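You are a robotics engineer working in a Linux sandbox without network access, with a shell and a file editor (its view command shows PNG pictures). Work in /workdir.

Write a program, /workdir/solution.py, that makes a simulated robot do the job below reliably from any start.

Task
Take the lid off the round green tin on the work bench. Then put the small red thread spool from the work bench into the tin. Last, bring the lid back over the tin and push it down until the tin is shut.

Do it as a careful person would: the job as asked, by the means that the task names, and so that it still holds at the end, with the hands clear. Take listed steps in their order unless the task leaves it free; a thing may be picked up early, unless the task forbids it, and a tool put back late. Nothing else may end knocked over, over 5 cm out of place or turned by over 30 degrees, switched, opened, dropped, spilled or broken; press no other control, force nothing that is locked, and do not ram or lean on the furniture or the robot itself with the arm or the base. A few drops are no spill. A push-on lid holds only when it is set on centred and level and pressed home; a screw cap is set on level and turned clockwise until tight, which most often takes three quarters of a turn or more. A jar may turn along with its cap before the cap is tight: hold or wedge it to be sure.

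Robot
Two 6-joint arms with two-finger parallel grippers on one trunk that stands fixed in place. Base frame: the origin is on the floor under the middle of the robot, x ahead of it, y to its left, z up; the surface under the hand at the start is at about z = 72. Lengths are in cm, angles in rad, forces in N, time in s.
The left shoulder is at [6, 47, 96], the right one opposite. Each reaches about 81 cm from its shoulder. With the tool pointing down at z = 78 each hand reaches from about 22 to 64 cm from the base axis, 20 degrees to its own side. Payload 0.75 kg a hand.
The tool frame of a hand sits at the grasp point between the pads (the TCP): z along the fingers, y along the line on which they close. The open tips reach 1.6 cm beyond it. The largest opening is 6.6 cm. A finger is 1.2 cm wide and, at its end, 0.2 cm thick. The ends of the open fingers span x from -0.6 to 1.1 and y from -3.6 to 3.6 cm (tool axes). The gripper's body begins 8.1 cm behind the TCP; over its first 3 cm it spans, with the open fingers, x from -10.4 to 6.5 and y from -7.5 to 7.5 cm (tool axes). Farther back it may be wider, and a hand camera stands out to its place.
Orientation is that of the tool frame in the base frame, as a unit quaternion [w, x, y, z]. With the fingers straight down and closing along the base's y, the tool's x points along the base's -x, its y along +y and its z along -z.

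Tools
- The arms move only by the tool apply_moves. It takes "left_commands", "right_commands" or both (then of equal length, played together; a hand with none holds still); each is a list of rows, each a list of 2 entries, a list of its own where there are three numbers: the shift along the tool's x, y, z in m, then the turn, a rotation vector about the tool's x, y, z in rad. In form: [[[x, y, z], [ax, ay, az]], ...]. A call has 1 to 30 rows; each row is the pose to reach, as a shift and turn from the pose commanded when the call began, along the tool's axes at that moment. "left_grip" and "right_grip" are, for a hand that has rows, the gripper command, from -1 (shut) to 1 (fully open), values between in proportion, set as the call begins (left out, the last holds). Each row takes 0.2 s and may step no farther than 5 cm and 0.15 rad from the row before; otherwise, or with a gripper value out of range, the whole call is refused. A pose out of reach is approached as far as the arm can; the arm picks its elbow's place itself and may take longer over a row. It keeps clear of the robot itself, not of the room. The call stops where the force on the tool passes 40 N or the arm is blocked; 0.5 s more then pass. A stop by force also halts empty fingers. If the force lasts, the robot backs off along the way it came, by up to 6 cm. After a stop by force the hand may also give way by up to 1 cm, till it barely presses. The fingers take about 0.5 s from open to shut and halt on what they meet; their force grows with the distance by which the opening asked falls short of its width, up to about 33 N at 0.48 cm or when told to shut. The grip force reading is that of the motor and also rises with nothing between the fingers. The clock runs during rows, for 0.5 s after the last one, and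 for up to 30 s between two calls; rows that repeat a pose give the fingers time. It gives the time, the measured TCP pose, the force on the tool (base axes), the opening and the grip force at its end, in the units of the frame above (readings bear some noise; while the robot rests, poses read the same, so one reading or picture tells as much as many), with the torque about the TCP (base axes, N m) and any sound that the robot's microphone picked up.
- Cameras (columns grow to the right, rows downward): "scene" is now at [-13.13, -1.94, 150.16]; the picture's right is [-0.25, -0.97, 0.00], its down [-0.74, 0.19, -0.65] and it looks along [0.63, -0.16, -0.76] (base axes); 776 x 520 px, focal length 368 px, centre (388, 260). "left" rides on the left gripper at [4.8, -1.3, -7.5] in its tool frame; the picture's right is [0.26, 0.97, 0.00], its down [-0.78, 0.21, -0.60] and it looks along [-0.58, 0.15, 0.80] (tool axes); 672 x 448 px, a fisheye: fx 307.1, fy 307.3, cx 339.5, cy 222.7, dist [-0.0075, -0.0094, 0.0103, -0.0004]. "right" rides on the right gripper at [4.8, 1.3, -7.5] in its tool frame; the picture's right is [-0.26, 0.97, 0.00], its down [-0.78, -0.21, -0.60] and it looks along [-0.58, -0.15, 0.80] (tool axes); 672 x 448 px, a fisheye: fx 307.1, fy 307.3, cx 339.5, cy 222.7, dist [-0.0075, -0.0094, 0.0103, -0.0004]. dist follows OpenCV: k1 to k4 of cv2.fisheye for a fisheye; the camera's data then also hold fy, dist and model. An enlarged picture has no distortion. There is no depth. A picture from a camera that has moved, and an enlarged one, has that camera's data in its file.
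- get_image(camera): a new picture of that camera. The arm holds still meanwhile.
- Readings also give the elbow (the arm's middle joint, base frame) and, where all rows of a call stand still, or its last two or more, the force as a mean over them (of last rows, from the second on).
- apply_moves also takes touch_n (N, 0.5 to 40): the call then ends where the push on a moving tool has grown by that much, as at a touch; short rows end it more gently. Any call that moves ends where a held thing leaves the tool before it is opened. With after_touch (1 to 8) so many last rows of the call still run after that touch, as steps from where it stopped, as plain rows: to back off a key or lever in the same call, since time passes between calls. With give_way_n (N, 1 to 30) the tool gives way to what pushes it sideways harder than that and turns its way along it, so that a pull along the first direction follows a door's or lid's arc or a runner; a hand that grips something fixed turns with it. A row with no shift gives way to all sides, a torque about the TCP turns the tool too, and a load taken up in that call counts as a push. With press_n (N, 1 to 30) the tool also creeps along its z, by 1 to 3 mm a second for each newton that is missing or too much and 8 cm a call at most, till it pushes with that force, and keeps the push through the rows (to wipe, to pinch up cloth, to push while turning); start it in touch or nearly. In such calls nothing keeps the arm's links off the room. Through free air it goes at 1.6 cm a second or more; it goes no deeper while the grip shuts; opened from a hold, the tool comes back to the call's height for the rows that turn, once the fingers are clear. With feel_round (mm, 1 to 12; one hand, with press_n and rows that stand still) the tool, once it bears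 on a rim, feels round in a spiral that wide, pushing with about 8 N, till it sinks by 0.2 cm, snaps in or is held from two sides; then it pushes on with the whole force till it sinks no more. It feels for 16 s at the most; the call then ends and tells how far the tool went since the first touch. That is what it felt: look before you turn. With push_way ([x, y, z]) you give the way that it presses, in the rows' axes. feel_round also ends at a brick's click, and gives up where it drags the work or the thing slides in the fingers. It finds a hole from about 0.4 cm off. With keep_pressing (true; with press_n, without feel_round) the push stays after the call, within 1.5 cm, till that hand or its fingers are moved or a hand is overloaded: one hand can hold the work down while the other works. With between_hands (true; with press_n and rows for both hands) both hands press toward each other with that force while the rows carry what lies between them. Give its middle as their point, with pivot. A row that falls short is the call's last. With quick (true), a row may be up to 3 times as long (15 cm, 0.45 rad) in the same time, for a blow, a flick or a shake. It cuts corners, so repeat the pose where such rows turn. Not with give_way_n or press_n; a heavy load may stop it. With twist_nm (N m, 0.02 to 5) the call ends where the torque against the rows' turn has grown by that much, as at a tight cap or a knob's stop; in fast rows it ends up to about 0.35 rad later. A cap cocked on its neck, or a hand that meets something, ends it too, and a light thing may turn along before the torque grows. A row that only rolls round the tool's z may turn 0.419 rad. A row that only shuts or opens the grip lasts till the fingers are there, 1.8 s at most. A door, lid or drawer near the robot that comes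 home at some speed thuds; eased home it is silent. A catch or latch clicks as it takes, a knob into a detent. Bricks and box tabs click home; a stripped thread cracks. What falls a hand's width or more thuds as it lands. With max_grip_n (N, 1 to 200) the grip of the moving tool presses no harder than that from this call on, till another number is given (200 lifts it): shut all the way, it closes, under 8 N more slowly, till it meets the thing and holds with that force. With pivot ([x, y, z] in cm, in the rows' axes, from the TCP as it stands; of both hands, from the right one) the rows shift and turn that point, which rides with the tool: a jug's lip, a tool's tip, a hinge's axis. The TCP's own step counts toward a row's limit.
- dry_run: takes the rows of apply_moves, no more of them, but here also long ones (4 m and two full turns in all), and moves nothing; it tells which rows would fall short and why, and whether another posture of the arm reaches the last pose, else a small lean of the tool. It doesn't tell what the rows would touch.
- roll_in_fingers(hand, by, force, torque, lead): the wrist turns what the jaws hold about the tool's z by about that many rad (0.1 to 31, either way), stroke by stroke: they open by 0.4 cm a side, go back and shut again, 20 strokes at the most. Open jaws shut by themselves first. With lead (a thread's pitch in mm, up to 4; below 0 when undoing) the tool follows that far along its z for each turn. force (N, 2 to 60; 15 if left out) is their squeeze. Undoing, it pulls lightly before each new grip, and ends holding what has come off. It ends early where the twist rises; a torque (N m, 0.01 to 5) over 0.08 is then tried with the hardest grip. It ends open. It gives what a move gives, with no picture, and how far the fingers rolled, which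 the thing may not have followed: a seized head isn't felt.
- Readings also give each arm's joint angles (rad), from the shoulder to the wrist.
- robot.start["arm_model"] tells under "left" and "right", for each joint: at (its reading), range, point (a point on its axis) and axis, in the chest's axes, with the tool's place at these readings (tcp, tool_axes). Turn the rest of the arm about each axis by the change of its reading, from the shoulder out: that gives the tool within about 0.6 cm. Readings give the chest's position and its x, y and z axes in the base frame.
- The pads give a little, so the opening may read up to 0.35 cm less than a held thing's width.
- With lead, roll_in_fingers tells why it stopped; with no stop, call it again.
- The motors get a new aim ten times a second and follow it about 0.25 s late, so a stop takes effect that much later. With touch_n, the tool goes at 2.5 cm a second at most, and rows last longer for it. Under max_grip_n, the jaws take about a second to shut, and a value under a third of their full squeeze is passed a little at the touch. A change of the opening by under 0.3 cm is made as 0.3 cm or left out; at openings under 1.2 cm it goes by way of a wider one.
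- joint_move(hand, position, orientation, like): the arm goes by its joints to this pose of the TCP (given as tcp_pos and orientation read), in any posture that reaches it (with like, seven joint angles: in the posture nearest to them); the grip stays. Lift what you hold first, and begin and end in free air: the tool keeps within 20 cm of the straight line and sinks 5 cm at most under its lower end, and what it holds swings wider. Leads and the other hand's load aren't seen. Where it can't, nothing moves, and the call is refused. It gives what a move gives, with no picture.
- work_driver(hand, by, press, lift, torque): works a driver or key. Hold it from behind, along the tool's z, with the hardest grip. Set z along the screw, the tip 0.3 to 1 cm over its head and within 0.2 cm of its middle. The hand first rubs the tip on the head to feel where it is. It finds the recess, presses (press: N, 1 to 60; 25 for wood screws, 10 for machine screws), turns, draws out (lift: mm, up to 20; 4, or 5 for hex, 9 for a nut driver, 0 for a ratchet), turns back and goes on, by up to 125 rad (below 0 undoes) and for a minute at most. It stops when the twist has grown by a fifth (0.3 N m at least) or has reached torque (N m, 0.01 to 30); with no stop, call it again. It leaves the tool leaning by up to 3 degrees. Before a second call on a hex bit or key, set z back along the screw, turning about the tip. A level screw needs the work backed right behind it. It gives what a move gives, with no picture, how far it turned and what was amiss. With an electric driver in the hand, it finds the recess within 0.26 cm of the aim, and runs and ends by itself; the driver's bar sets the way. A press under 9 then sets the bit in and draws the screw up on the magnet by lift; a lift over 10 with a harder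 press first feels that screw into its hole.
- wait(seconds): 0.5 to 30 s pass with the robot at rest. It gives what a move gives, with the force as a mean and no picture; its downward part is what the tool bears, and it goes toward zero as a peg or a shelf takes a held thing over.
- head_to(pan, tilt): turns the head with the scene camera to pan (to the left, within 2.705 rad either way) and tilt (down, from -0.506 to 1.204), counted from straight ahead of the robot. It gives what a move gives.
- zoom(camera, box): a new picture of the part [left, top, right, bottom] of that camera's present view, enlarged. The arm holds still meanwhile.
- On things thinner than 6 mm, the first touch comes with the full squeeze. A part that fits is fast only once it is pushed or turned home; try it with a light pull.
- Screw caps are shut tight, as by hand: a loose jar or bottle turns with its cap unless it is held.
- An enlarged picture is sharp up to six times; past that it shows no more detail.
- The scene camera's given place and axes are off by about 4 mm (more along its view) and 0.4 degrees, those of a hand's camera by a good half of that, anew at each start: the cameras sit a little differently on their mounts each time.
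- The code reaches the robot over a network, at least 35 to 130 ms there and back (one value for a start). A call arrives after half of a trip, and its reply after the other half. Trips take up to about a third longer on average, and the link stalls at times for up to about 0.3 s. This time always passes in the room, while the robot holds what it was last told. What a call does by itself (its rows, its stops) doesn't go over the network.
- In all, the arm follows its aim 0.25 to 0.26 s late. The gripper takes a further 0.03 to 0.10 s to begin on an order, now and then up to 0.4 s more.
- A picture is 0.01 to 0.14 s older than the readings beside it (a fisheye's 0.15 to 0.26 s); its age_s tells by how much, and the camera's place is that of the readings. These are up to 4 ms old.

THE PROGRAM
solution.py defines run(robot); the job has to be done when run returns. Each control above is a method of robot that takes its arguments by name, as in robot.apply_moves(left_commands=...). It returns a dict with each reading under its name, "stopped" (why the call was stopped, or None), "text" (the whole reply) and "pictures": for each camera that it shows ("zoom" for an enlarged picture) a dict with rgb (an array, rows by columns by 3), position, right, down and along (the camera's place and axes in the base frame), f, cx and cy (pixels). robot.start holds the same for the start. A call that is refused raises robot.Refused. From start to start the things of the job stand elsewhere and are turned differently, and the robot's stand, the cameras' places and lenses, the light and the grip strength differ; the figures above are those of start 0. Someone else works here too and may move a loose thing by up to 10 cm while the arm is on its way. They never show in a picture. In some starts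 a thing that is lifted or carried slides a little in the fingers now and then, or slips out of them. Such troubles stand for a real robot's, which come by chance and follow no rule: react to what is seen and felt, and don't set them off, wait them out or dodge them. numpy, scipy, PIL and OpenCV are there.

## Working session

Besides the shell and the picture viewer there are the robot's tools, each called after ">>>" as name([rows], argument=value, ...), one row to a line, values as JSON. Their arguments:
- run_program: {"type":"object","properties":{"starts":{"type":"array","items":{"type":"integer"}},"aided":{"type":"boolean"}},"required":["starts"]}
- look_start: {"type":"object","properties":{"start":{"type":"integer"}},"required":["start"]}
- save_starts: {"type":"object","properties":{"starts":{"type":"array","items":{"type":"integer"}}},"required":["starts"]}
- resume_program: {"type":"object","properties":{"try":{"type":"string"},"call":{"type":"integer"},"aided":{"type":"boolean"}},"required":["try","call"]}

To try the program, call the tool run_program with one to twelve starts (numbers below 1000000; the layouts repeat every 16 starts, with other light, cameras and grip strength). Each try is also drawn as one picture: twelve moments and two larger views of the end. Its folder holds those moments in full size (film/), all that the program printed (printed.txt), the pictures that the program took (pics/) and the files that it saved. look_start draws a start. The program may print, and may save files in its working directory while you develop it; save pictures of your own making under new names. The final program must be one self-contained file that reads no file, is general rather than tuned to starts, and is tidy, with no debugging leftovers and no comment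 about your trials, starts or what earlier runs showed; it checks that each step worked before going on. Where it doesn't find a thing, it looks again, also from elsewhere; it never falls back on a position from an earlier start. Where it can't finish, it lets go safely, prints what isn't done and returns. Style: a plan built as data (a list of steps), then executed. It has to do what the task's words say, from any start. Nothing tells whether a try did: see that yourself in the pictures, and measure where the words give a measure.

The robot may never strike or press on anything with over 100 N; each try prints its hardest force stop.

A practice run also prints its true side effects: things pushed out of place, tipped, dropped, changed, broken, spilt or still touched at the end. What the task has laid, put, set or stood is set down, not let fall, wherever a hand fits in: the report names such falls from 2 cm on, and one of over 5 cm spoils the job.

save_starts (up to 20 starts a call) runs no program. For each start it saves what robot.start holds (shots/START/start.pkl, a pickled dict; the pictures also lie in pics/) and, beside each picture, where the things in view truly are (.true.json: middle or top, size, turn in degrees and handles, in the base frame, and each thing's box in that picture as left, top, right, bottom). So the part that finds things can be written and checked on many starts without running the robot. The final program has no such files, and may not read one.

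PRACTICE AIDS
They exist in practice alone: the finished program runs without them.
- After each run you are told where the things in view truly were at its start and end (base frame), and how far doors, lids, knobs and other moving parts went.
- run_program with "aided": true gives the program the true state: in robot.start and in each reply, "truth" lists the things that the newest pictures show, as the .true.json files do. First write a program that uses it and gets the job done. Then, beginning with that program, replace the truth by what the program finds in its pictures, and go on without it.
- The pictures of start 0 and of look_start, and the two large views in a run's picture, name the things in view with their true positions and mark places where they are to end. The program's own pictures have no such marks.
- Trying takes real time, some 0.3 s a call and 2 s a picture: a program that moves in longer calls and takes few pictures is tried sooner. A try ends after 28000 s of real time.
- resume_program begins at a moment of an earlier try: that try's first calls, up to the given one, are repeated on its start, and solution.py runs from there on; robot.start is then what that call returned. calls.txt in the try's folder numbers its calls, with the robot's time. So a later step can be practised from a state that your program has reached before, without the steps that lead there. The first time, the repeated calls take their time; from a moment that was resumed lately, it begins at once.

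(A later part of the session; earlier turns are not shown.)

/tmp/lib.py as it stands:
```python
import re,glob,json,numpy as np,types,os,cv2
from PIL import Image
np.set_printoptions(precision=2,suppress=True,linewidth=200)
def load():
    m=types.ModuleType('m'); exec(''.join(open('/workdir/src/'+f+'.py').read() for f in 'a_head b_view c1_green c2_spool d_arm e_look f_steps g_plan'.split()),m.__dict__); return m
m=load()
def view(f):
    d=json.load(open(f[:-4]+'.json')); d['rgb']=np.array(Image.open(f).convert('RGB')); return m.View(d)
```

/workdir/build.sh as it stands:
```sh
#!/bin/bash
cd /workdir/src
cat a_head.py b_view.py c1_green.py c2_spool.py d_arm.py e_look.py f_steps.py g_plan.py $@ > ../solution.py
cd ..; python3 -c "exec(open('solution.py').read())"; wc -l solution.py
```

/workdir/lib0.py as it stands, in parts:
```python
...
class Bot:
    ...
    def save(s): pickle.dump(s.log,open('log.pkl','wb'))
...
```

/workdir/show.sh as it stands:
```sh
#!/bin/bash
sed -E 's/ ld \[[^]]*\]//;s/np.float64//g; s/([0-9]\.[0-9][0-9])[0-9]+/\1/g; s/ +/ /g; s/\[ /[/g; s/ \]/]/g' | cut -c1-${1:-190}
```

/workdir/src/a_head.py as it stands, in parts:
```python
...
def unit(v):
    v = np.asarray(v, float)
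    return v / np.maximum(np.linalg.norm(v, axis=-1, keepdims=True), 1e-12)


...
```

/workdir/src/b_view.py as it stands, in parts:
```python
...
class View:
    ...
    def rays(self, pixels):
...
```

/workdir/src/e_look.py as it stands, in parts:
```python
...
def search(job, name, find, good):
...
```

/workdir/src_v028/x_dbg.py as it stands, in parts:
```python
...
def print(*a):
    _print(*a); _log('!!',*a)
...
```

>>> run_program(starts=[200,201,202,203,204,205,206,207,208,209,210,211])

```text
start 200: the program ran to its end; ended at 292 s after 249 calls; force stops 0; side effects: none; picture: runs/029_start200/film.png
truly, at the start (base frame, cm): biscuit tin middle [41.9, -11.7, 76.2], turned -92.0 degrees; thread spool middle [34.6, 12.2, 74.1], turned -22.0 degrees; lid middle [41.9, -11.7, 80.8], turned -92.0 degrees; kitchen scale tare button middle [55.3, -35.8, 73.9], slid to -0.0 (shut 0.0, open 0.2); kitchen scale middle [64.1, -30.6, 72.9], turned -92.0 degrees
truly, at the end (base frame, cm): biscuit tin middle [41.9, -11.9, 76.2], turned -92.0 degrees; thread spool middle [41.7, -12.5, 74.5], turned -22.0 degrees; lid middle [39.5, -36.9, 73.7], turned -119.0 degrees; kitchen scale tare button middle [55.3, -35.8, 73.9], slid to -0.0 (shut 0.0, open 0.2)
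truly, parts that move: kitchen scale tare button slides from 0 (shut) to 2 (open) mm: -0 at the start, -0 to -0 on the way, -0 at the end; top left pedestal drawer slides from 0 (shut) to 425 (open) mm: 0 at the start, 0 to 0 on the way, 0 at the end; top right pedestal drawer slides from 0 (shut) to 425 (open) mm: 0 at the start, 0 to 0 on the way, 0 at the end; second left pedestal drawer slides from 0 (shut) to 425 (open) mm: 0 at the start, 0 to 0 on the way, 0 at the end
Trying to take the lid off the tin: the lid slipped out of the fingers.
Trying to take the lid off the tin: the lid slipped out of the fingers.
Trying to shut the tin: the lid slipped out of the fingers.
Trying to shut the tin: the lid slipped out of the fingers.
Trying to shut the tin: the lid slipped out of the fingers.
Trying to shut the tin: the lid slipped out of the fingers.
Trying to shut the tin: the fingers missed the lid.
Trying to shut the tin: the lid slipped out of the fingers.
Trying to shut the tin: the lid slipped out of the fingers.
Trying to shut the tin: the lid slipped out of the fingers.
Not done: shut the tin; see that the spool has stayed inside.

start 201: the program ran to its end; ended at 119 s after 97 calls; force stops 0; side effects: none; picture: runs/029_start201/film.png
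truly, at the start (base frame, cm): biscuit tin middle [40.9, -0.8, 76.2], turned -87.0 degrees; thread spool middle [29.8, 16.4, 74.1], turned 155.0 degrees; lid middle [40.9, -0.8, 80.8], turned -87.0 degrees; kitchen scale tare button middle [56.4, -23.6, 73.9], slid to -0.0 (shut 0.0, open 0.2); kitchen scale middle [64.8, -17.7, 72.9], turned -87.0 degrees; long wound shuttle middle [54.3, 22.8, 72.7], turned -86.0 degrees
truly, at the end (base frame, cm): biscuit tin middle [40.7, -1.1, 76.2], turned -87.0 degrees; thread spool middle [39.8, -0.2, 74.5], turned 156.0 degrees; long wound shuttle middle [54.3, 22.8, 72.7], turned -86.0 degrees; kitchen scale tare button middle [56.4, -23.6, 73.9], slid to -0.0 (shut 0.0, open 0.2); threading hook middle [60.9, 43.1, 72.4], turned -75.0 degrees
truly, parts that move: kitchen scale tare button slides from 0 (shut) to 2 (open) mm: -0 at the start, -0 to -0 on the way, -0 at the end; top left pedestal drawer slides from 0 (shut) to 425 (open) mm: 0 at the start, 0 to 0 on the way, 0 at the end; top right pedestal drawer slides from 0 (shut) to 425 (open) mm: 0 at the start, 0 to 0 on the way, 0 at the end; second right pedestal drawer slides from 0 (shut) to 425 (open) mm: 0 at the start, 0 to 0 on the way, 0 at the end
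Done: the spool is in the tin and the tin is shut.

start 202: the program ran to its end; ended at 133 s after 112 calls; force stops 0; side effects: none; picture: runs/029_start202/film.png
truly, at the start (base frame, cm): biscuit tin middle [45.5, -10.1, 76.2], turned -89.0 degrees; thread spool middle [35.8, 15.0, 74.1], turned -117.0 degrees; lid middle [45.5, -10.1, 80.8], turned -89.0 degrees; long wound shuttle middle [59.4, 13.2, 72.7], turned -87.0 degrees; kitchen scale tare button middle [60.4, -33.3, 73.9], slid to -0.0 (shut 0.0, open 0.2); weaving comb middle [67.6, 10.7, 72.5], turned -96.0 degrees
truly, at the end (base frame, cm): biscuit tin middle [45.5, -10.2, 76.2], turned -89.0 degrees; thread spool middle [46.0, -10.4, 74.5], turned -133.0 degrees; lid middle [45.5, -10.2, 80.8], turned -89.0 degrees; kitchen scale tare button middle [60.4, -33.3, 73.9], slid to -0.0 (shut 0.0, open 0.2)
truly, parts that move: kitchen scale tare button slides from 0 (shut) to 2 (open) mm: -0 at the start, -0 to -0 on the way, -0 at the end; top left pedestal drawer slides from 0 (shut) to 425 (open) mm: 0 at the start, 0 to 0 on the way, 0 at the end; second left pedestal drawer slides from 0 (shut) to 425 (open) mm: 0 at the start, 0 to 0 on the way, 0 at the end; top right pedestal drawer slides from 0 (shut) to 425 (open) mm: 0 at the start, 0 to 0 on the way, 0 at the end; second right pedestal drawer slides from 0 (shut) to 425 (open) mm: 0 at the start, 0 to 0 on the way, 0 at the end
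Trying to put the spool into the tin: the spool has moved.
Done: the spool is in the tin and the tin is shut.

start 203: the program ran to its end; ended at 121 s after 103 calls; force stops 0; side effects: none; picture: runs/029_start203/film.png
truly, at the start (base frame, cm): biscuit tin middle [37.1, -1.8, 76.2], turned -90.0 degrees; thread spool middle [30.0, 12.2, 74.1], turned 120.0 degrees; lid middle [37.1, -1.8, 80.8], turned -90.0 degrees; long wound shuttle middle [51.4, 21.3, 72.7], turned -88.0 degrees; weaving comb middle [59.6, 18.6, 72.5], turned -97.0 degrees; kitchen scale tare button middle [51.6, -25.2, 73.9], slid to -0.0 (shut 0.0, open 0.2)
truly, at the end (base frame, cm): biscuit tin middle [36.9, -1.8, 76.2], turned -90.0 degrees; thread spool middle [35.9, -0.9, 74.5], turned 117.0 degrees; kitchen scale tare button middle [51.6, -25.2, 73.9], slid to -0.0 (shut 0.0, open 0.2); long wound shuttle middle [51.4, 21.3, 72.7], turned -88.0 degrees; threading hook middle [58.8, 41.3, 72.4], turned -78.0 degrees; lid middle [36.9, -1.8, 80.8], turned -88.0 degrees
truly, parts that move: kitchen scale tare button slides from 0 (shut) to 2 (open) mm: -0 at the start, -0 to -0 on the way, -0 at the end
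Done: the spool is in the tin and the tin is shut.

start 204: the program ran to its end; ended at 148 s after 118 calls; force stops 0; side effects: none; picture: runs/029_start204/film.png
truly, at the start (base frame, cm): biscuit tin middle [41.6, -6.5, 76.2], turned -94.0 degrees; thread spool middle [44.8, 22.0, 74.1], turned -17.0 degrees; lid middle [41.6, -6.5, 80.8], turned -94.0 degrees; long wound shuttle middle [57.8, 15.3, 72.7], turned -93.0 degrees; weaving comb middle [65.7, 12.0, 72.5], turned -101.0 degrees
truly, at the end (base frame, cm): biscuit tin middle [41.6, -6.6, 76.2], turned -94.0 degrees; thread spool middle [41.5, -6.8, 74.5], turned -24.0 degrees; kitchen scale tare button middle [54.2, -31.1, 73.9], slid to -0.0 (shut 0.0, open 0.2); lid middle [41.6, -6.6, 80.8], turned -93.0 degrees
truly, parts that move: kitchen scale tare button slides from 0 (shut) to 2 (open) mm: -0 at the start, -0 to -0 on the way, -0 at the end; top left pedestal drawer slides from 0 (shut) to 425 (open) mm: 0 at the start, 0 to 0 on the way, 0 at the end; second left pedestal drawer slides from 0 (shut) to 425 (open) mm: 0 at the start, 0 to 0 on the way, 0 at the end
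Done: the spool is in the tin and the tin is shut.

start 205: the program ran to its end; ended at 161 s after 134 calls; force stops 0; side effects: none; picture: runs/029_start205/film.png
truly, at the start (base frame, cm): biscuit tin middle [40.1, -6.5, 76.2], turned -95.0 degrees; thread spool middle [42.6, 9.5, 74.1], turned -115.0 degrees; lid middle [40.1, -6.5, 80.8], turned -95.0 degrees; long wound shuttle middle [56.4, 15.3, 72.7], turned -93.0 degrees; kitchen scale tare button middle [52.5, -31.1, 73.9], slid to -0.0 (shut 0.0, open 0.2); weaving comb middle [64.3, 11.9, 72.5], turned -102.0 degrees
truly, at the end (base frame, cm): biscuit tin middle [40.0, -6.4, 76.2], turned -95.0 degrees; thread spool middle [40.5, -5.7, 74.5], turned -122.0 degrees; kitchen scale tare button middle [52.5, -31.1, 73.9], slid to -0.0 (shut 0.0, open 0.2); lid middle [40.0, -6.4, 80.8], turned -95.0 degrees
truly, parts that move: kitchen scale tare button slides from 0 (shut) to 2 (open) mm: -0 at the start, -0 to -0 on the way, -0 at the end; top left pedestal drawer slides from 0 (shut) to 425 (open) mm: 0 at the start, 0 to 0 on the way, 0 at the end
Trying to shut the tin: the lid slipped out of the fingers.
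Trying to shut the tin: the lid slipped out of the fingers.
Done: the spool is in the tin and the tin is shut.

start 206: the program ran to its end; ended at 177 s after 143 calls; force stops 0; side effects: none; picture: runs/029_start206/film.png
truly, at the start (base frame, cm): biscuit tin middle [46.5, -7.9, 76.2], turned -84.0 degrees; thread spool middle [46.0, 16.6, 74.1], turned 153.0 degrees; lid middle [46.5, -7.9, 80.8], turned -84.0 degrees; long wound shuttle middle [58.5, 16.5, 72.7], turned -82.0 degrees; kitchen scale tare button middle [63.4, -29.7, 73.9], slid to -0.0 (shut 0.0, open 0.2); weaving comb middle [66.9, 14.7, 72.5], turned -91.0 degrees
truly, at the end (base frame, cm): biscuit tin middle [46.6, -8.0, 76.2], turned -84.0 degrees; thread spool middle [46.5, -7.8, 74.5], turned 133.0 degrees; lid middle [46.6, -8.0, 80.8], turned -86.0 degrees
truly, parts that move: kitchen scale tare button slides from 0 (shut) to 2 (open) mm: -0 at the start, -0 to -0 on the way, -0 at the end; top left pedestal drawer slides from 0 (shut) to 425 (open) mm: 0 at the start, 0 to 0 on the way, 0 at the end; top right pedestal drawer slides from 0 (shut) to 425 (open) mm: 0 at the start, 0 to 0 on the way, 0 at the end; second left pedestal drawer slides from 0 (shut) to 425 (open) mm: 0 at the start, 0 to 0 on the way, 0 at the end; second right pedestal drawer slides from 0 (shut) to 425 (open) mm: 0 at the start, 0 to 0 on the way, 0 at the end
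Trying to take the lid off the tin: the lid slipped out of the fingers.
Trying to put the spool into the tin: the spool has moved.
Trying to shut the tin: the lid slipped out of the fingers.
Done: the spool is in the tin and the tin is shut.

start 207: the program ran to its end; ended at 124 s after 96 calls; force stops 0; side effects: none; picture: runs/029_start207/film.png
truly, at the start (base frame, cm): biscuit tin middle [38.6, -4.3, 76.2], turned -89.0 degrees; thread spool middle [29.2, 20.4, 74.1], turned 28.0 degrees; lid middle [38.6, -4.3, 80.8], turned -89.0 degrees; long wound shuttle middle [52.5, 19.1, 72.7], turned -87.0 degrees; weaving comb middle [60.7, 16.6, 72.5], turned -96.0 degrees; kitchen scale tare button middle [53.6, -27.4, 73.9], slid to -0.0 (shut 0.0, open 0.2); pick-up stick middle [68.1, 20.9, 72.2], turned -91.0 degrees; threading hook middle [59.5, 39.2, 72.4], turned -77.0 degrees; kitchen scale middle [62.0, -21.7, 72.9], turned -89.0 degrees; warp stick middle [73.7, 20.6, 72.1], turned -88.0 degrees
truly, at the end (base frame, cm): biscuit tin middle [38.9, -4.3, 76.2], turned -88.0 degrees; thread spool middle [34.7, -7.8, 74.5], turned 22.0 degrees; kitchen scale tare button middle [53.6, -27.4, 73.9], slid to -0.0 (shut 0.0, open 0.2); lid middle [38.8, -4.2, 80.7], turned -86.0 degrees; threading hook middle [59.5, 39.2, 72.4], turned -77.0 degrees; long wound shuttle middle [52.5, 19.1, 72.7], turned -87.0 degrees
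truly, parts that move: kitchen scale tare button slides from 0 (shut) to 2 (open) mm: -0 at the start, -0 to -0 on the way, -0 at the end
Done: the spool is in the tin and the tin is shut.

start 208: the program ran to its end; ended at 136 s after 111 calls; force stops 0; side effects: none; picture: runs/029_start208/film.png
truly, at the start (base frame, cm): biscuit tin middle [38.2, 0.7, 76.2], turned -90.0 degrees; thread spool middle [46.4, 23.2, 74.1], turned 87.0 degrees; lid middle [38.2, 0.7, 80.8], turned -90.0 degrees; long wound shuttle middle [52.5, 23.8, 72.7], turned -88.0 degrees; kitchen scale tare button middle [52.7, -22.7, 73.9], slid to -0.0 (shut 0.0, open 0.2); kitchen scale middle [61.3, -17.1, 72.9], turned -90.0 degrees; weaving comb middle [60.7, 21.1, 72.5], turned -97.0 degrees
truly, at the end (base frame, cm): biscuit tin middle [38.2, 0.5, 76.2], turned -90.0 degrees; thread spool middle [37.0, 1.4, 74.5], turned 61.0 degrees; kitchen scale tare button middle [52.7, -22.7, 73.9], slid to -0.0 (shut 0.0, open 0.2); long wound shuttle middle [52.5, 23.8, 72.7], turned -88.0 degrees; threading hook middle [59.9, 43.7, 72.4], turned -78.0 degrees
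truly, parts that move: kitchen scale tare button slides from 0 (shut) to 2 (open) mm: -0 at the start, -0 to -0 on the way, -0 at the end
Trying to put the spool into the tin: the hand's camera does not show the spool.
Done: the spool is in the tin and the tin is shut.

start 209: the program ran to its end; ended at 168 s after 132 calls; force stops 0; side effects: none; picture: runs/029_start209/film.png
truly, at the start (base frame, cm): biscuit tin middle [46.4, -10.2, 76.2], turned -83.0 degrees; thread spool middle [46.2, 10.1, 74.1], turned 159.0 degrees; lid middle [46.4, -10.2, 80.8], turned -83.0 degrees; kitchen scale tare button middle [63.5, -31.8, 73.9], slid to -0.0 (shut 0.0, open 0.2); long wound shuttle middle [58.0, 14.4, 72.7], turned -82.0 degrees; kitchen scale middle [71.4, -25.3, 72.9], turned -83.0 degrees
truly, at the end (base frame, cm): biscuit tin middle [46.2, -9.9, 76.2], turned -83.0 degrees; thread spool middle [45.4, -10.0, 74.5], turned 118.0 degrees; lid middle [46.2, -9.9, 80.8], turned -82.0 degrees
truly, parts that move: kitchen scale tare button slides from 0 (shut) to 2 (open) mm: -0 at the start, -0 to -0 on the way, -0 at the end; top left pedestal drawer slides from 0 (shut) to 425 (open) mm: 0 at the start, 0 to 0 on the way, 0 at the end; top right pedestal drawer slides from 0 (shut) to 425 (open) mm: 0 at the start, 0 to 0 on the way, 0 at the end; second right pedestal drawer slides from 0 (shut) to 425 (open) mm: 0 at the start, 0 to 0 on the way, 0 at the end; second left pedestal drawer slides from 0 (shut) to 425 (open) mm: 0 at the start, 0 to 0 on the way, 0 at the end
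Trying to put the spool into the tin: the spool has moved.
Done: the spool is in the tin and the tin is shut.

start 210: the program ran to its end; ended at 127 s after 99 calls; force stops 0; side effects: none; picture: runs/029_start210/film.png
truly, at the start (base frame, cm): biscuit tin middle [39.5, -7.7, 76.2], turned -94.0 degrees; thread spool middle [27.9, 10.6, 74.1], turned -32.0 degrees; lid middle [39.5, -7.7, 80.8], turned -94.0 degrees; long wound shuttle middle [55.5, 14.4, 72.7], turned -92.0 degrees; weaving comb middle [63.4, 11.1, 72.5], turned -101.0 degrees
truly, at the end (base frame, cm): biscuit tin middle [39.7, -7.5, 76.2], turned -94.0 degrees; thread spool middle [39.5, -8.0, 74.5], turned -56.0 degrees; kitchen scale tare button middle [52.3, -32.0, 73.9], slid to -0.0 (shut 0.0, open 0.2); lid middle [39.7, -7.5, 80.8], turned -93.0 degrees
truly, parts that move: kitchen scale tare button slides from 0 (shut) to 2 (open) mm: -0 at the start, -0 to -0 on the way, -0 at the end; top left pedestal drawer slides from 0 (shut) to 425 (open) mm: 0 at the start, 0 to 0 on the way, 0 at the end
Done: the spool is in the tin and the tin is shut.

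start 211: the program ran to its end; ended at 155 s after 128 calls; force stops 0; side effects: none; picture: runs/029_start211/film.png
truly, at the start (base frame, cm): biscuit tin middle [43.5, -0.8, 76.2], turned -84.0 degrees; thread spool middle [45.8, 16.1, 74.1], turned 55.0 degrees; lid middle [43.5, -0.8, 80.8], turned -84.0 degrees; kitchen scale tare button middle [60.4, -22.6, 73.9], slid to -0.0 (shut 0.0, open 0.2); long wound shuttle middle [55.3, 23.6, 72.7], turned -82.0 degrees; weaving comb middle [63.7, 21.9, 72.5], turned -91.0 degrees; kitchen scale middle [68.3, -16.1, 72.9], turned -84.0 degrees
truly, at the end (base frame, cm): biscuit tin middle [43.5, -0.8, 76.2], turned -84.0 degrees; thread spool middle [43.1, -0.5, 74.5], turned 41.0 degrees; long wound shuttle middle [55.3, 23.6, 72.7], turned -82.0 degrees; threading hook middle [60.5, 44.3, 72.4], turned -72.0 degrees
truly, parts that move: kitchen scale tare button slides from 0 (shut) to 2 (open) mm: -0 at the start, -0 to -0 on the way, -0 at the end; top left pedestal drawer slides from 0 (shut) to 425 (open) mm: 0 at the start, 0 to 0 on the way, 0 at the end; second left pedestal drawer slides from 0 (shut) to 425 (open) mm: 0 at the start, 0 to 0 on the way, 0 at the end; top right pedestal drawer slides from 0 (shut) to 425 (open) mm: 0 at the start, 0 to 0 on the way, 0 at the end; second right pedestal drawer slides from 0 (shut) to 425 (open) mm: 0 at the start, 0 to 0 on the way, 0 at the end
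Trying to shut the tin: the lid slipped out of the fingers.
Done: the spool is in the tin and the tin is shut.
```

```bash
cd /workdir; ./build.sh x_dbg.py; ls runs/029_start200/pics | grep right.png | tr '\n' ' '; head -40 runs/029_start200/calls.txt | cut -c1-150
```

```text
1392 solution.py
000_right.png 013_right.png 015_right.png 017_right.png 020_right.png 033_right.png 035_right.png 037_right.png 040_right.png 053_right.png 055_right.png 057_right.png 061_right.png 065_right.png 069_right.png 115_right.png 117_right.png 119_right.png 126_right.png 130_right.png 147_right.png 149_right.png 152_right.png 154_right.png 165_right.png 167_right.png 169_right.png 172_right.png 183_right.png 185_right.png 187_right.png 189_right.png 201_right.png 203_right.png 205_right.png 207_right.png 218_right.png 220_right.png 222_right.png 235_right.png 238_right.png 240_right.png 242_right.png 253_right.png 255_right.png 257_right.png 259_right.png 270_right.png 272_right.png 274_right.png 276_right.png 1 3.4 s apply_moves
2 5.5 s apply_moves
3 6.7 s head_to
4 6.8 s get_image
5 6.8 s zoom
6 7.3 s zoom
7 7.5 s zoom
8 7.6 s zoom
9 9.5 s apply_moves
10 13.1 s apply_moves
11 13.2 s get_image
12 14.8 s apply_moves
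13 14.8 s get_image
14 16.3 s apply_moves
15 16.3 s get_image
16 18.2 s apply_moves
17 18.2 s get_image
18 18.6 s zoom
19 20.1 s apply_moves
20 21.7 s apply_moves
21 22.8 s apply_moves
22 26.4 s apply_moves
23 26.4 s zoom
24 26.9 s zoom
25 27.0 s zoom
26 28.5 s apply_moves
27 31.9 s apply_moves
28 31.9 s get_image
29 33.8 s apply_moves
30 33.8 s get_image
31 35.3 s apply_moves
32 35.3 s get_image
33 37.1 s apply_moves
34 37.2 s get_image
35 37.5 s zoom
36 39.0 s apply_moves
37 40.7 s apply_moves
38 41.9 s apply_moves
39 45.5 s apply_moves
40 45.5 s zoom
```

>>> run_program(starts=[200], aided=true)

```text
start 200: the program ran to its end; ended at 438 s after 372 calls; force stops 0; side effects: none; picture: runs/030_start200/film.png
truly, at the start (base frame, cm): biscuit tin middle [41.9, -11.7, 76.2], turned -92.0 degrees; thread spool middle [34.6, 12.2, 74.1], turned -22.0 degrees; lid middle [41.9, -11.7, 80.8], turned -92.0 degrees; kitchen scale tare button middle [55.3, -35.8, 73.9], slid to -0.0 (shut 0.0, open 0.2); kitchen scale middle [64.1, -30.6, 72.9], turned -92.0 degrees
truly, at the end (base frame, cm): biscuit tin middle [42.0, -12.0, 76.2], turned -92.0 degrees; thread spool middle [41.8, -12.6, 74.5], turned -40.0 degrees; lid middle [39.7, -37.7, 73.7], turned -129.0 degrees; kitchen scale tare button middle [55.3, -35.8, 73.9], slid to -0.0 (shut 0.0, open 0.2)
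truly, parts that move: kitchen scale tare button slides from 0 (shut) to 2 (open) mm: -0 at the start, -0 to -0 on the way, -0 at the end; top left pedestal drawer slides from 0 (shut) to 425 (open) mm: 0 at the start, 0 to 0 on the way, 0 at the end; second left pedestal drawer slides from 0 (shut) to 425 (open) mm: 0 at the start, 0 to 0 on the way, 0 at the end; top right pedestal drawer slides from 0 (shut) to 425 (open) mm: 0 at the start, 0 to 0 on the way, 0 at the end
Trying to take the lid off the tin: the lid slipped out of the fingers.
Trying to take the lid off the tin: the lid slipped out of the fingers.
Trying to take the lid off the tin: the lid slipped out of the fingers.
Trying to take the lid off the tin: the lid slipped out of the fingers.
Trying to take the lid off the tin: the fingers missed the lid.
Trying to take the lid off the tin: the lid slipped out of the fingers.
Trying to take the lid off the tin: the lid slipped out of the fingers.
Trying to take the lid off the tin: the lid slipped out of the fingers.
Trying to put the spool into the tin: the spool has moved.
Trying to shut the tin: the lid slipped out of the fingers.
Trying to shut the tin: the lid slipped out of the fingers.
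Trying to shut the tin: the lid slipped out of the fingers.
Trying to shut the tin: the lid slipped out of the fingers.
Trying to shut the tin: the lid slipped out of the fingers.
Trying to shut the tin: the lid slipped out of the fingers.
Trying to shut the tin: the lid slipped out of the fingers.
Trying to shut the tin: the lid slipped out of the fingers.
Not done: shut the tin; see that the spool has stayed inside.
```

```bash
cd /workdir; cp sol_v029.py solution.py; sed -E 's/ T\[.*//' runs/030_start200/dbg.txt | ./show.sh 200 | head -60; ls runs/030_start200/pics | grep right.png | head -20| tr '\n' ' '; ls runs/029_start202/pics | grep right.png | head -8| tr '\n' ' '; python3 -c "
from PIL import Image
fs=['029_start200/pics/017_right','029_start200/pics/020_right','029_start200/pics/152_right','029_start200/pics/154_right','029_start202/pics/017_right']
import glob
fs.append(sorted(glob.glob('runs/029_start202/pics/*right.png'))[4][5:-4])
ims=[Image.open(f'runs/{f}.png').convert('RGB').crop((170,40,510,266)).resize((680,452),Image.LANCZOS) for f in fs]
W=Image.new('RGB',(1360,1356))
for i,im in enumerate(ims): W.paste(im,((i%2)*680,(i//2)*452))
W.save('/tmp/m69.png')"
```

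```text
== look_round
 1 move l t 3.4 p [30.01 38.15 105.04] e [0.01 0.15 0.05] F [12 -6 5] o 6.6 L[41.9 -11.7 79.12]/0
 2 move r t 5.6 p [29.93 -38.03 105.23] e [-0.05 -0.03 0.24] F [12 5 4] o 6.6 L[41.9 -11.7 79.12]/0
 * find_lid scene 0.4 [41.16 -12.64 79.1] tilt [0. 0.] 0.1s
 * find_tin scene 0.84 [41.45 -12.76 72.] tilt [0. 0.] 0.1s
 * fit_tin scene 0.93 [41.44 -12.75 72.] tilt [0. 0.] 0.0s
== things_are_found
== -> True
== locate_lid
 * find_lid scene 0.4 [41.16 -12.62 79.1] tilt [0. 0.] 0.1s
== grip_lid
 9 grip r t 9.0 p [29.9 -38.05 105.23] F [11 5 4] o 4.6 L[41.9 -11.7 79.12]/0
 10 move r t 12.4 p [40.33 -13.51 90.2] e [-0.08 -0.15 -0.75] F [-13 -14 -2] o 4.6 L[41.9 -11.7 79.12]/0
 * find_lid hand 0.99 [41.92 -13.16 79.52] tilt [1.59 3.4] 0.2s
 12 move r t 14.0 p [42.57 -12.57 85.83] e [0.14 -0.11 -0.29] F [-15 -14 -1] o 4.6 L[41.9 -11.7 79.12]/0
 * find_lid hand 0.82 [42.12 -12.95 79.7] tilt [1.64 3.47] 0.2s
 14 move r t 15.5 p [42.71 -12.34 83.78] e [0.14 0.05 -0.03] F [3 2 5] o 4.6 L[41.9 -11.7 79.12]/0
 * find_lid hand 0.81 [42.13 -12.87 79.78] tilt [1.51 3.24] 0.2s
 16 grip r t 17.4 p [42.62 -12.28 83.74] F [9 8 11] o 1.89 L[41.9 -11.8 79.12]/0
 * find_lid hand 0.86 [42.19 -12.91 79.85] tilt [1.58 3.26] 0.2s
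 * fit_tin scene 0.94 [41.5 -12.81 72.] tilt [0. 0.] 0.0s
== lift_lid
 19 move r t 19.1 p [42.58 -12.33 84.52] e [-0.11 -0.19 -1.71] F [-2 -3 -1] o 0.0 stopped in row 3 (right hand): the held thing left the tool; L[41.9 -11.8 79.12]/0
!! Trying to take the lid off the tin: the lid slipped out of the fingers.
 20 grip r t 20.7 p [42.58 -12.33 84.52] F [-1 -1 0] o 4.62 L[41.9 -11.8 79.12]/0
 21 move r t 21.8 p [42.49 -12.4 88.41] e [-0.09 -0.07 -0.59] F [0 2 -9] o 4.62 L[41.9 -11.8 79.12]/0
 22 move r t 25.4 p [29.81 -38.2 105.29] e [-0.17 -0.2 0.3] F [12 6 3] o 4.62 L[41.9 -11.8 79.12]/0
== tin_is_open
 * find_lid scene 0.4 [41.21 -12.69 79.1] tilt [0. 0.] 0.1s
 * fit_tin scene 0.96 [41.5 -12.81 72.] tilt [0. 0.] 0.0s
== -> False
== locate_lid
 * find_lid scene 0.4 [41.21 -12.69 79.1] tilt [0. 0.] 0.1s
== grip_lid
 26 grip r t 27.2 p [29.8 -38.21 105.28] F [12 6 4] o 4.62 L[41.9 -11.8 79.12]/0
 27 move r t 30.6 p [40.43 -13.58 90.58] e [-0.03 -0.16 -0.37] F [-13 -14 -1] o 4.62 L[41.9 -11.8 79.12]/0
 * find_lid hand 0.99 [41.99 -13.22 79.51] tilt [1.5 3.43] 0.2s
 29 move r t 32.5 p [42.56 -12.65 85.83] e [0.06 -0.13 -0.29] F [-15 -14 -1] o 4.62 L[41.9 -11.8 79.12]/0
 * find_lid hand 0.83 [42.15 -12.99 79.72] tilt [1.68 3.39] 0.2s
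 31 move r t 34.0 p [42.71 -12.32 83.76] e [0.12 0.12 -0.07] F [3 2 5] o 4.62 L[41.9 -11.8 79.12]/0
 * find_lid hand 0.81 [42.19 -12.9 79.75] tilt [1.52 3.22] 0.2s
 33 grip r t 35.9 p [42.68 -12.28 83.74] F [-4 -4 8] o 1.87 L[41.9 -11.8 79.12]/0
 * find_lid hand 0.85 [42.19 -12.92 79.84] tilt [1.49 3.19] 0.2s
 * fit_tin scene 0.95 [41.52 -12.82 72.] tilt [0. 0.] 0.0s
== lift_lid
 36 move r t 37.7 p [42.56 -12.37 84.4] e [-0.19 -0.23 -1.84] F [-1 -1 1] o 0.0 stopped in row 3 (right hand): the held thing left the tool; L[41.9 -11.8 79.12]/0
!! Trying to take the lid off the tin: the lid slipped out of the fingers.
 37 grip r t 39.3 p [42.56 -12.36 84.39] F [-2 -1 1] o 4.62 L[41.9 -11.8 79.12]/0
 38 move r t 40.5 p [42.48 -12.42 88.46] e [-0.08 -0.06 -0.54] F [0 0 -8] o 4.62 L[41.9 -11.8 79.12]/0
 39 move r t 44.0 p [29.79 -38.13 105.29] e [-0.19 -0.13 0.3] F [11 5 3] o 4.62 L[41.9 -11.8 79.12]/0
== tin_is_open
 * find_lid scene 0.4 [41.22 -12.71 79.1] tilt [0. 0.] 0.1s
 * fit_tin scene 0.94 [41.51 -12.82 72.] tilt [0. 0.] 0.0s
== -> False
== locate_lid
 * find_lid scene 0.4 [41.22 -12.7 79.1] tilt [0. 0.] 0.1s
== grip_lid
 43 grip r t 45.9 p [29.79 -38.14 105.29] F [12 6 4] o 4.62 L[41.9 -11.8 79.12]/0
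 44 move r t 49.2 p [40.43 -13.65 90.54] e [-0.03 -0.21 -0.41] F [-14 -14 -2] o 4.62 L[41.9 -11.8 79.12]/0
 * find_lid hand 1.0 [41.98 -13.21 79.52] tilt [1.54 3.4] 0.2s
000_right.png 013_right.png 015_right.png 017_right.png 019_right.png 033_right.png 035_right.png 037_right.png 040_right.png 053_right.png 055_right.png 057_right.png 060_right.png 073_right.png 075_right.png 077_right.png 080_right.png 093_right.png 095_right.png 097_right.png 000_right.png 013_right.png 015_right.png 017_right.png 021_right.png 025_right.png 029_right.png 065_right.png 
```

View /tmp/m69.png

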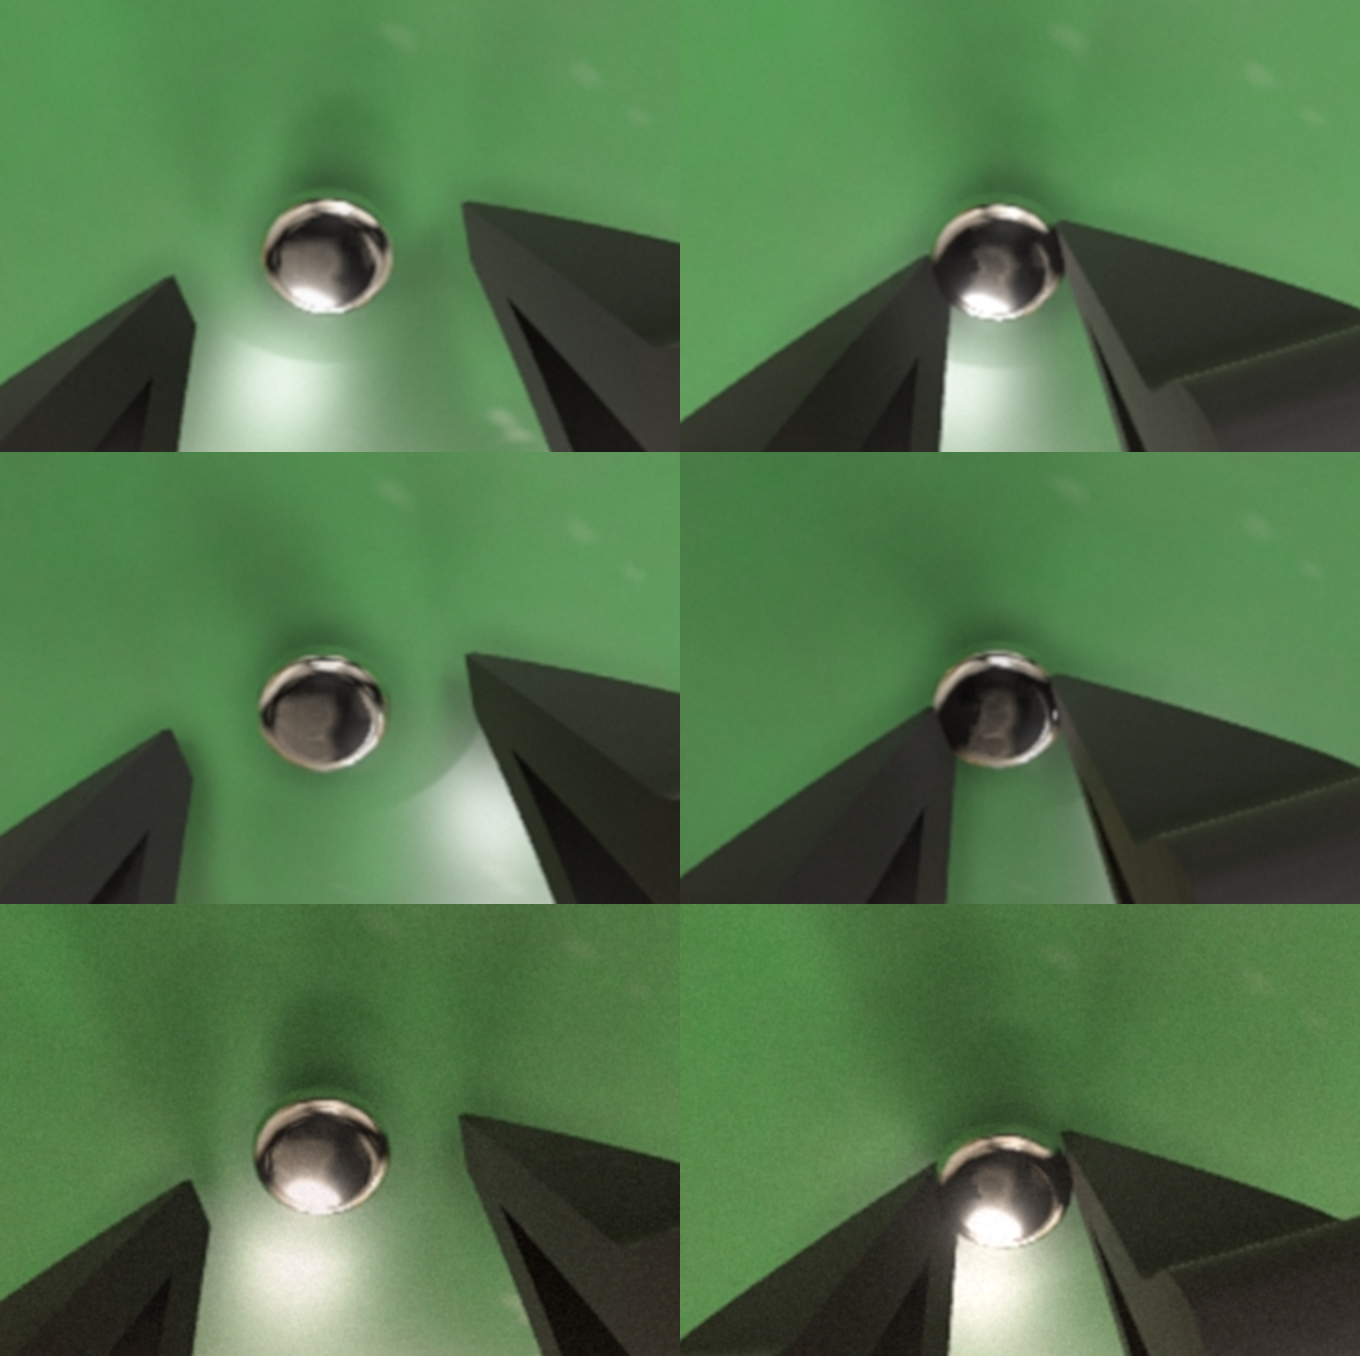

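```bash
cd /workdir; cat > /tmp/tips.py <<'E'
import sys;sys.path.insert(0,'/tmp')
from lib import *
S={}
for f in glob.glob('/workdir/shots/*/pics/000_left.png')+sorted(glob.glob('/workdir/runs/*/pics/000_left.png')):
    k=re.search(r'(\d+)[^/\d]*/pics',f); 
    if 'runs' in f and not re.search(r'_start\d+/',f): continue
    S[int(k.group(1))]=f[:-12]
if __name__=='__main__':
    print(len(S))
    W=Image.new('RGB',(1344,1792))
    for i,cam in enumerate(('left','right')):
        A=np.median([np.array(Image.open(d+f'000_{cam}.png').convert('RGB')) for d in S.values()],0)
        W.paste(Image.fromarray((255*(A/255)**0.7).astype(np.uint8)).resize((1344,896),Image.LANCZOS),(0,896*i))
        J=[json.load(open(d+f'000_{cam}.json')) for d in S.values()]
        for k in ('f','cx','cy'): print(cam,k,np.mean([j[k] for j in J]),np.std([j[k] for j in J]))
    W.save('/tmp/med.png')
E
python3 /tmp/tips.py; cat runs/029_start200/pics/000_right.json
```

```text
118
left f 307.0999999999999 1.1368683772161603e-13
left cx 339.5 0.0
left cy 222.7 0.0
right f 307.0999999999999 1.1368683772161603e-13
right cx 339.5 0.0
right cy 222.7 0.0
{"position": [38.07, -29.56, 108.97], "right": [0.2552, 0.9669, -0.0064], "down": [0.7813, -0.2023, 0.5905], "along": [0.5696, -0.1557, -0.807], "f": 307.1, "cx": 339.5, "cy": 222.7, "fy": 307.3, "dist": [-0.0075, -0.0094, 0.0103, -0.0004], "model": "fisheye", "age_s": 0.197}
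```

View /tmp/med.png

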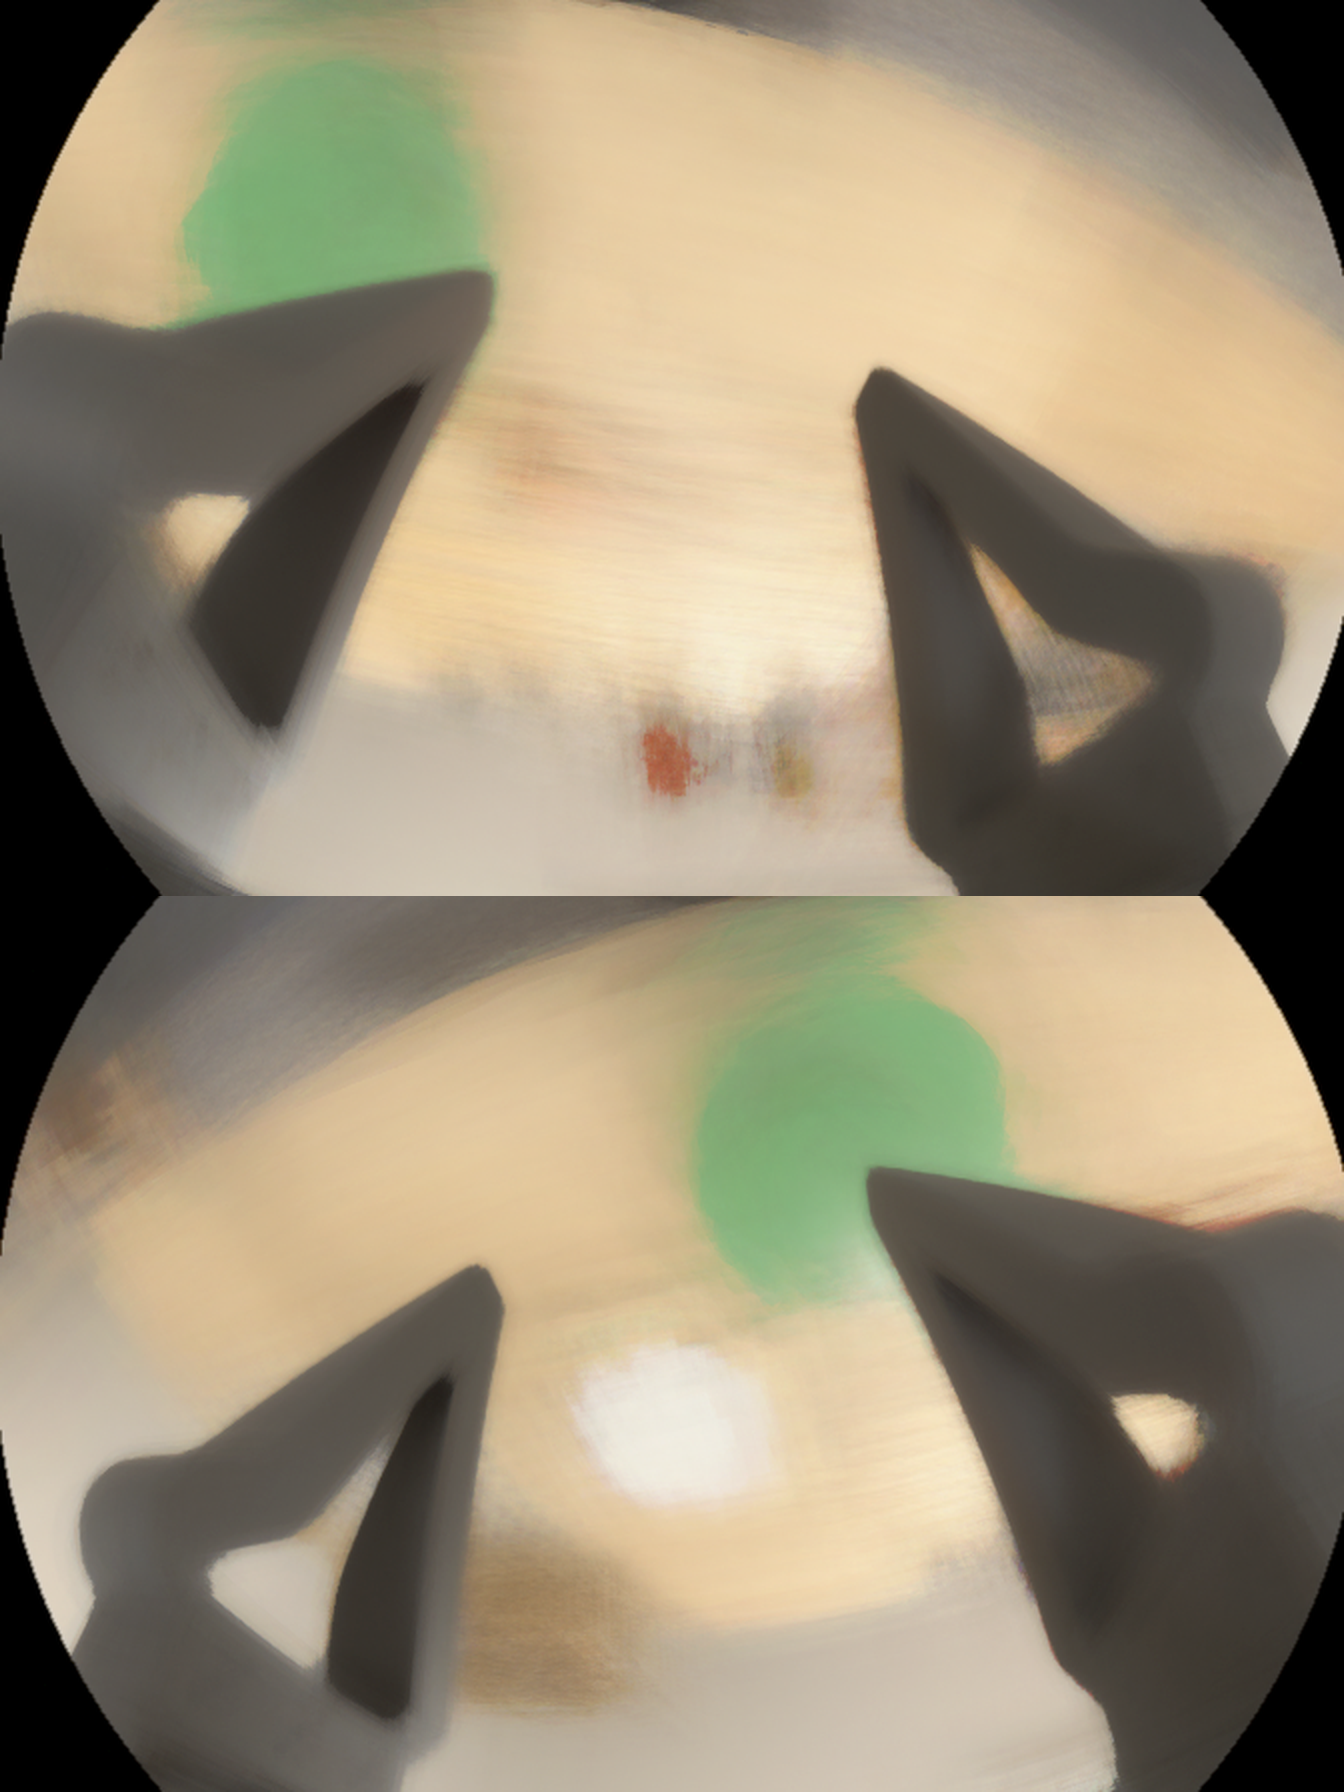

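```bash
cd /workdir; cat > /tmp/tips2.py <<'E'
import sys;sys.path.insert(0,'/tmp')
from tips import *
import pickle
from scipy.spatial.transform import Rotation
from scipy.optimize import least_squares
NOM={}
for cam in ('left','right'):
    R=[]
    for f in glob.glob('/workdir/shots/*/start.pkl'):
        s=pickle.load(open(f,'rb')); rot=Rotation.from_quat(np.roll(s[cam+'_orientation'],-1)).as_matrix(); p=s['pictures'][cam]
        R.append(np.vstack([np.array(p['position'])-s[cam+'_tcp_pos'],p['right'],p['down'],p['along']])@rot)
        assert abs(s[cam+'_opening']-6.6)<0.05
    NOM[cam]=np.mean(R,0); 
    if __name__=='__main__': print(cam,np.mean(R,0).round(3).tolist(),np.std(R,0).max(1).round(4).tolist())
def tview(f):
    cam=f.split('_')[-1][:-4]; V=view(f); V.eye=NOM[cam][0].copy(); V.axes=NOM[cam][1:].copy(); return V
if __name__=='__main__':
    d=S[200]
    for cam,pts in (('left',[(-1,492,270),(-1,492,322),(-1,345,648),(1,879,366),(1,853,410),(1,897,700)]),('right',[(-1,481,1262),(-1,505,1308),(-1,456,1600),(1,868,1165),(1,869,1217),(1,1015,1550)])):
        V=tview(d+f'000_{cam}.png')
        for s,u,v in pts:
            r=V.rays(np.array([u/2-.5,(v%896)/2-.5])); print(cam,s,V.eye+r*(s*3.3-V.eye[1])/r[1])
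    # outer edge by stereo planes
    def plane(cam,a,b):
        V=tview(d+f'000_{cam}.png'); r=V.rays(np.array([[a[0],a[1]%896],[b[0],b[1]%896]])/2-.5); n=m.unit(np.cross(*r)); return n,n@V.eye
    for P in ([plane('left',(470,268),(200,322)),plane('right',(470,1267),(200,1447))],[plane('left',(890,369),(1150,545)),plane('right',(885,1166),(1160,1219))]):
        for z in (1.6,0,-2,-3): print(np.linalg.solve([P[0][0],P[1][0],[0,0,1]],[P[0][1],P[1][1],z]),end=' ')
        print()
E
python3 /tmp/tips2.py
```

```text
left [[4.88, -1.299, -7.52], [0.256, 0.967, -0.0], [-0.776, 0.205, -0.597], [-0.577, 0.153, 0.803]] [0.0179, 0.001, 0.001, 0.001]
right [[4.584, 1.323, -7.583], [-0.256, 0.967, 0.0], [-0.776, -0.206, -0.596], [-0.577, -0.153, 0.803]] [0.0166, 0.0013, 0.0011, 0.0011]
left -1 [ 1.07 -3.3   1.33]
left -1 [-0.11 -3.3   1.83]
left -1 [-0.56 -3.3  -4.51]
left 1 [0.98 3.3  1.42]
left 1 [-0.08  3.3   1.59]
left 1 [-1.2   3.3  -3.68]
right -1 [ 0.62 -3.3   1.48]
right -1 [-0.42 -3.3   1.54]
right -1 [-1.44 -3.3  -3.84]
right 1 [0.89 3.3  1.  ]
right 1 [-0.2  3.3  1.4]
right 1 [-0.81  3.3  -4.68]
[-0.41 -7.56  1.6 ] [-0.01 -8.02  0.  ] [ 0.47 -8.59 -2.  ] [ 0.72 -8.88 -3.  ] 
[1.69 0.4  1.6 ] [2.   1.15 0.  ] [ 2.37  2.09 -2.  ] [ 2.56  2.56 -3.  ] 
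```

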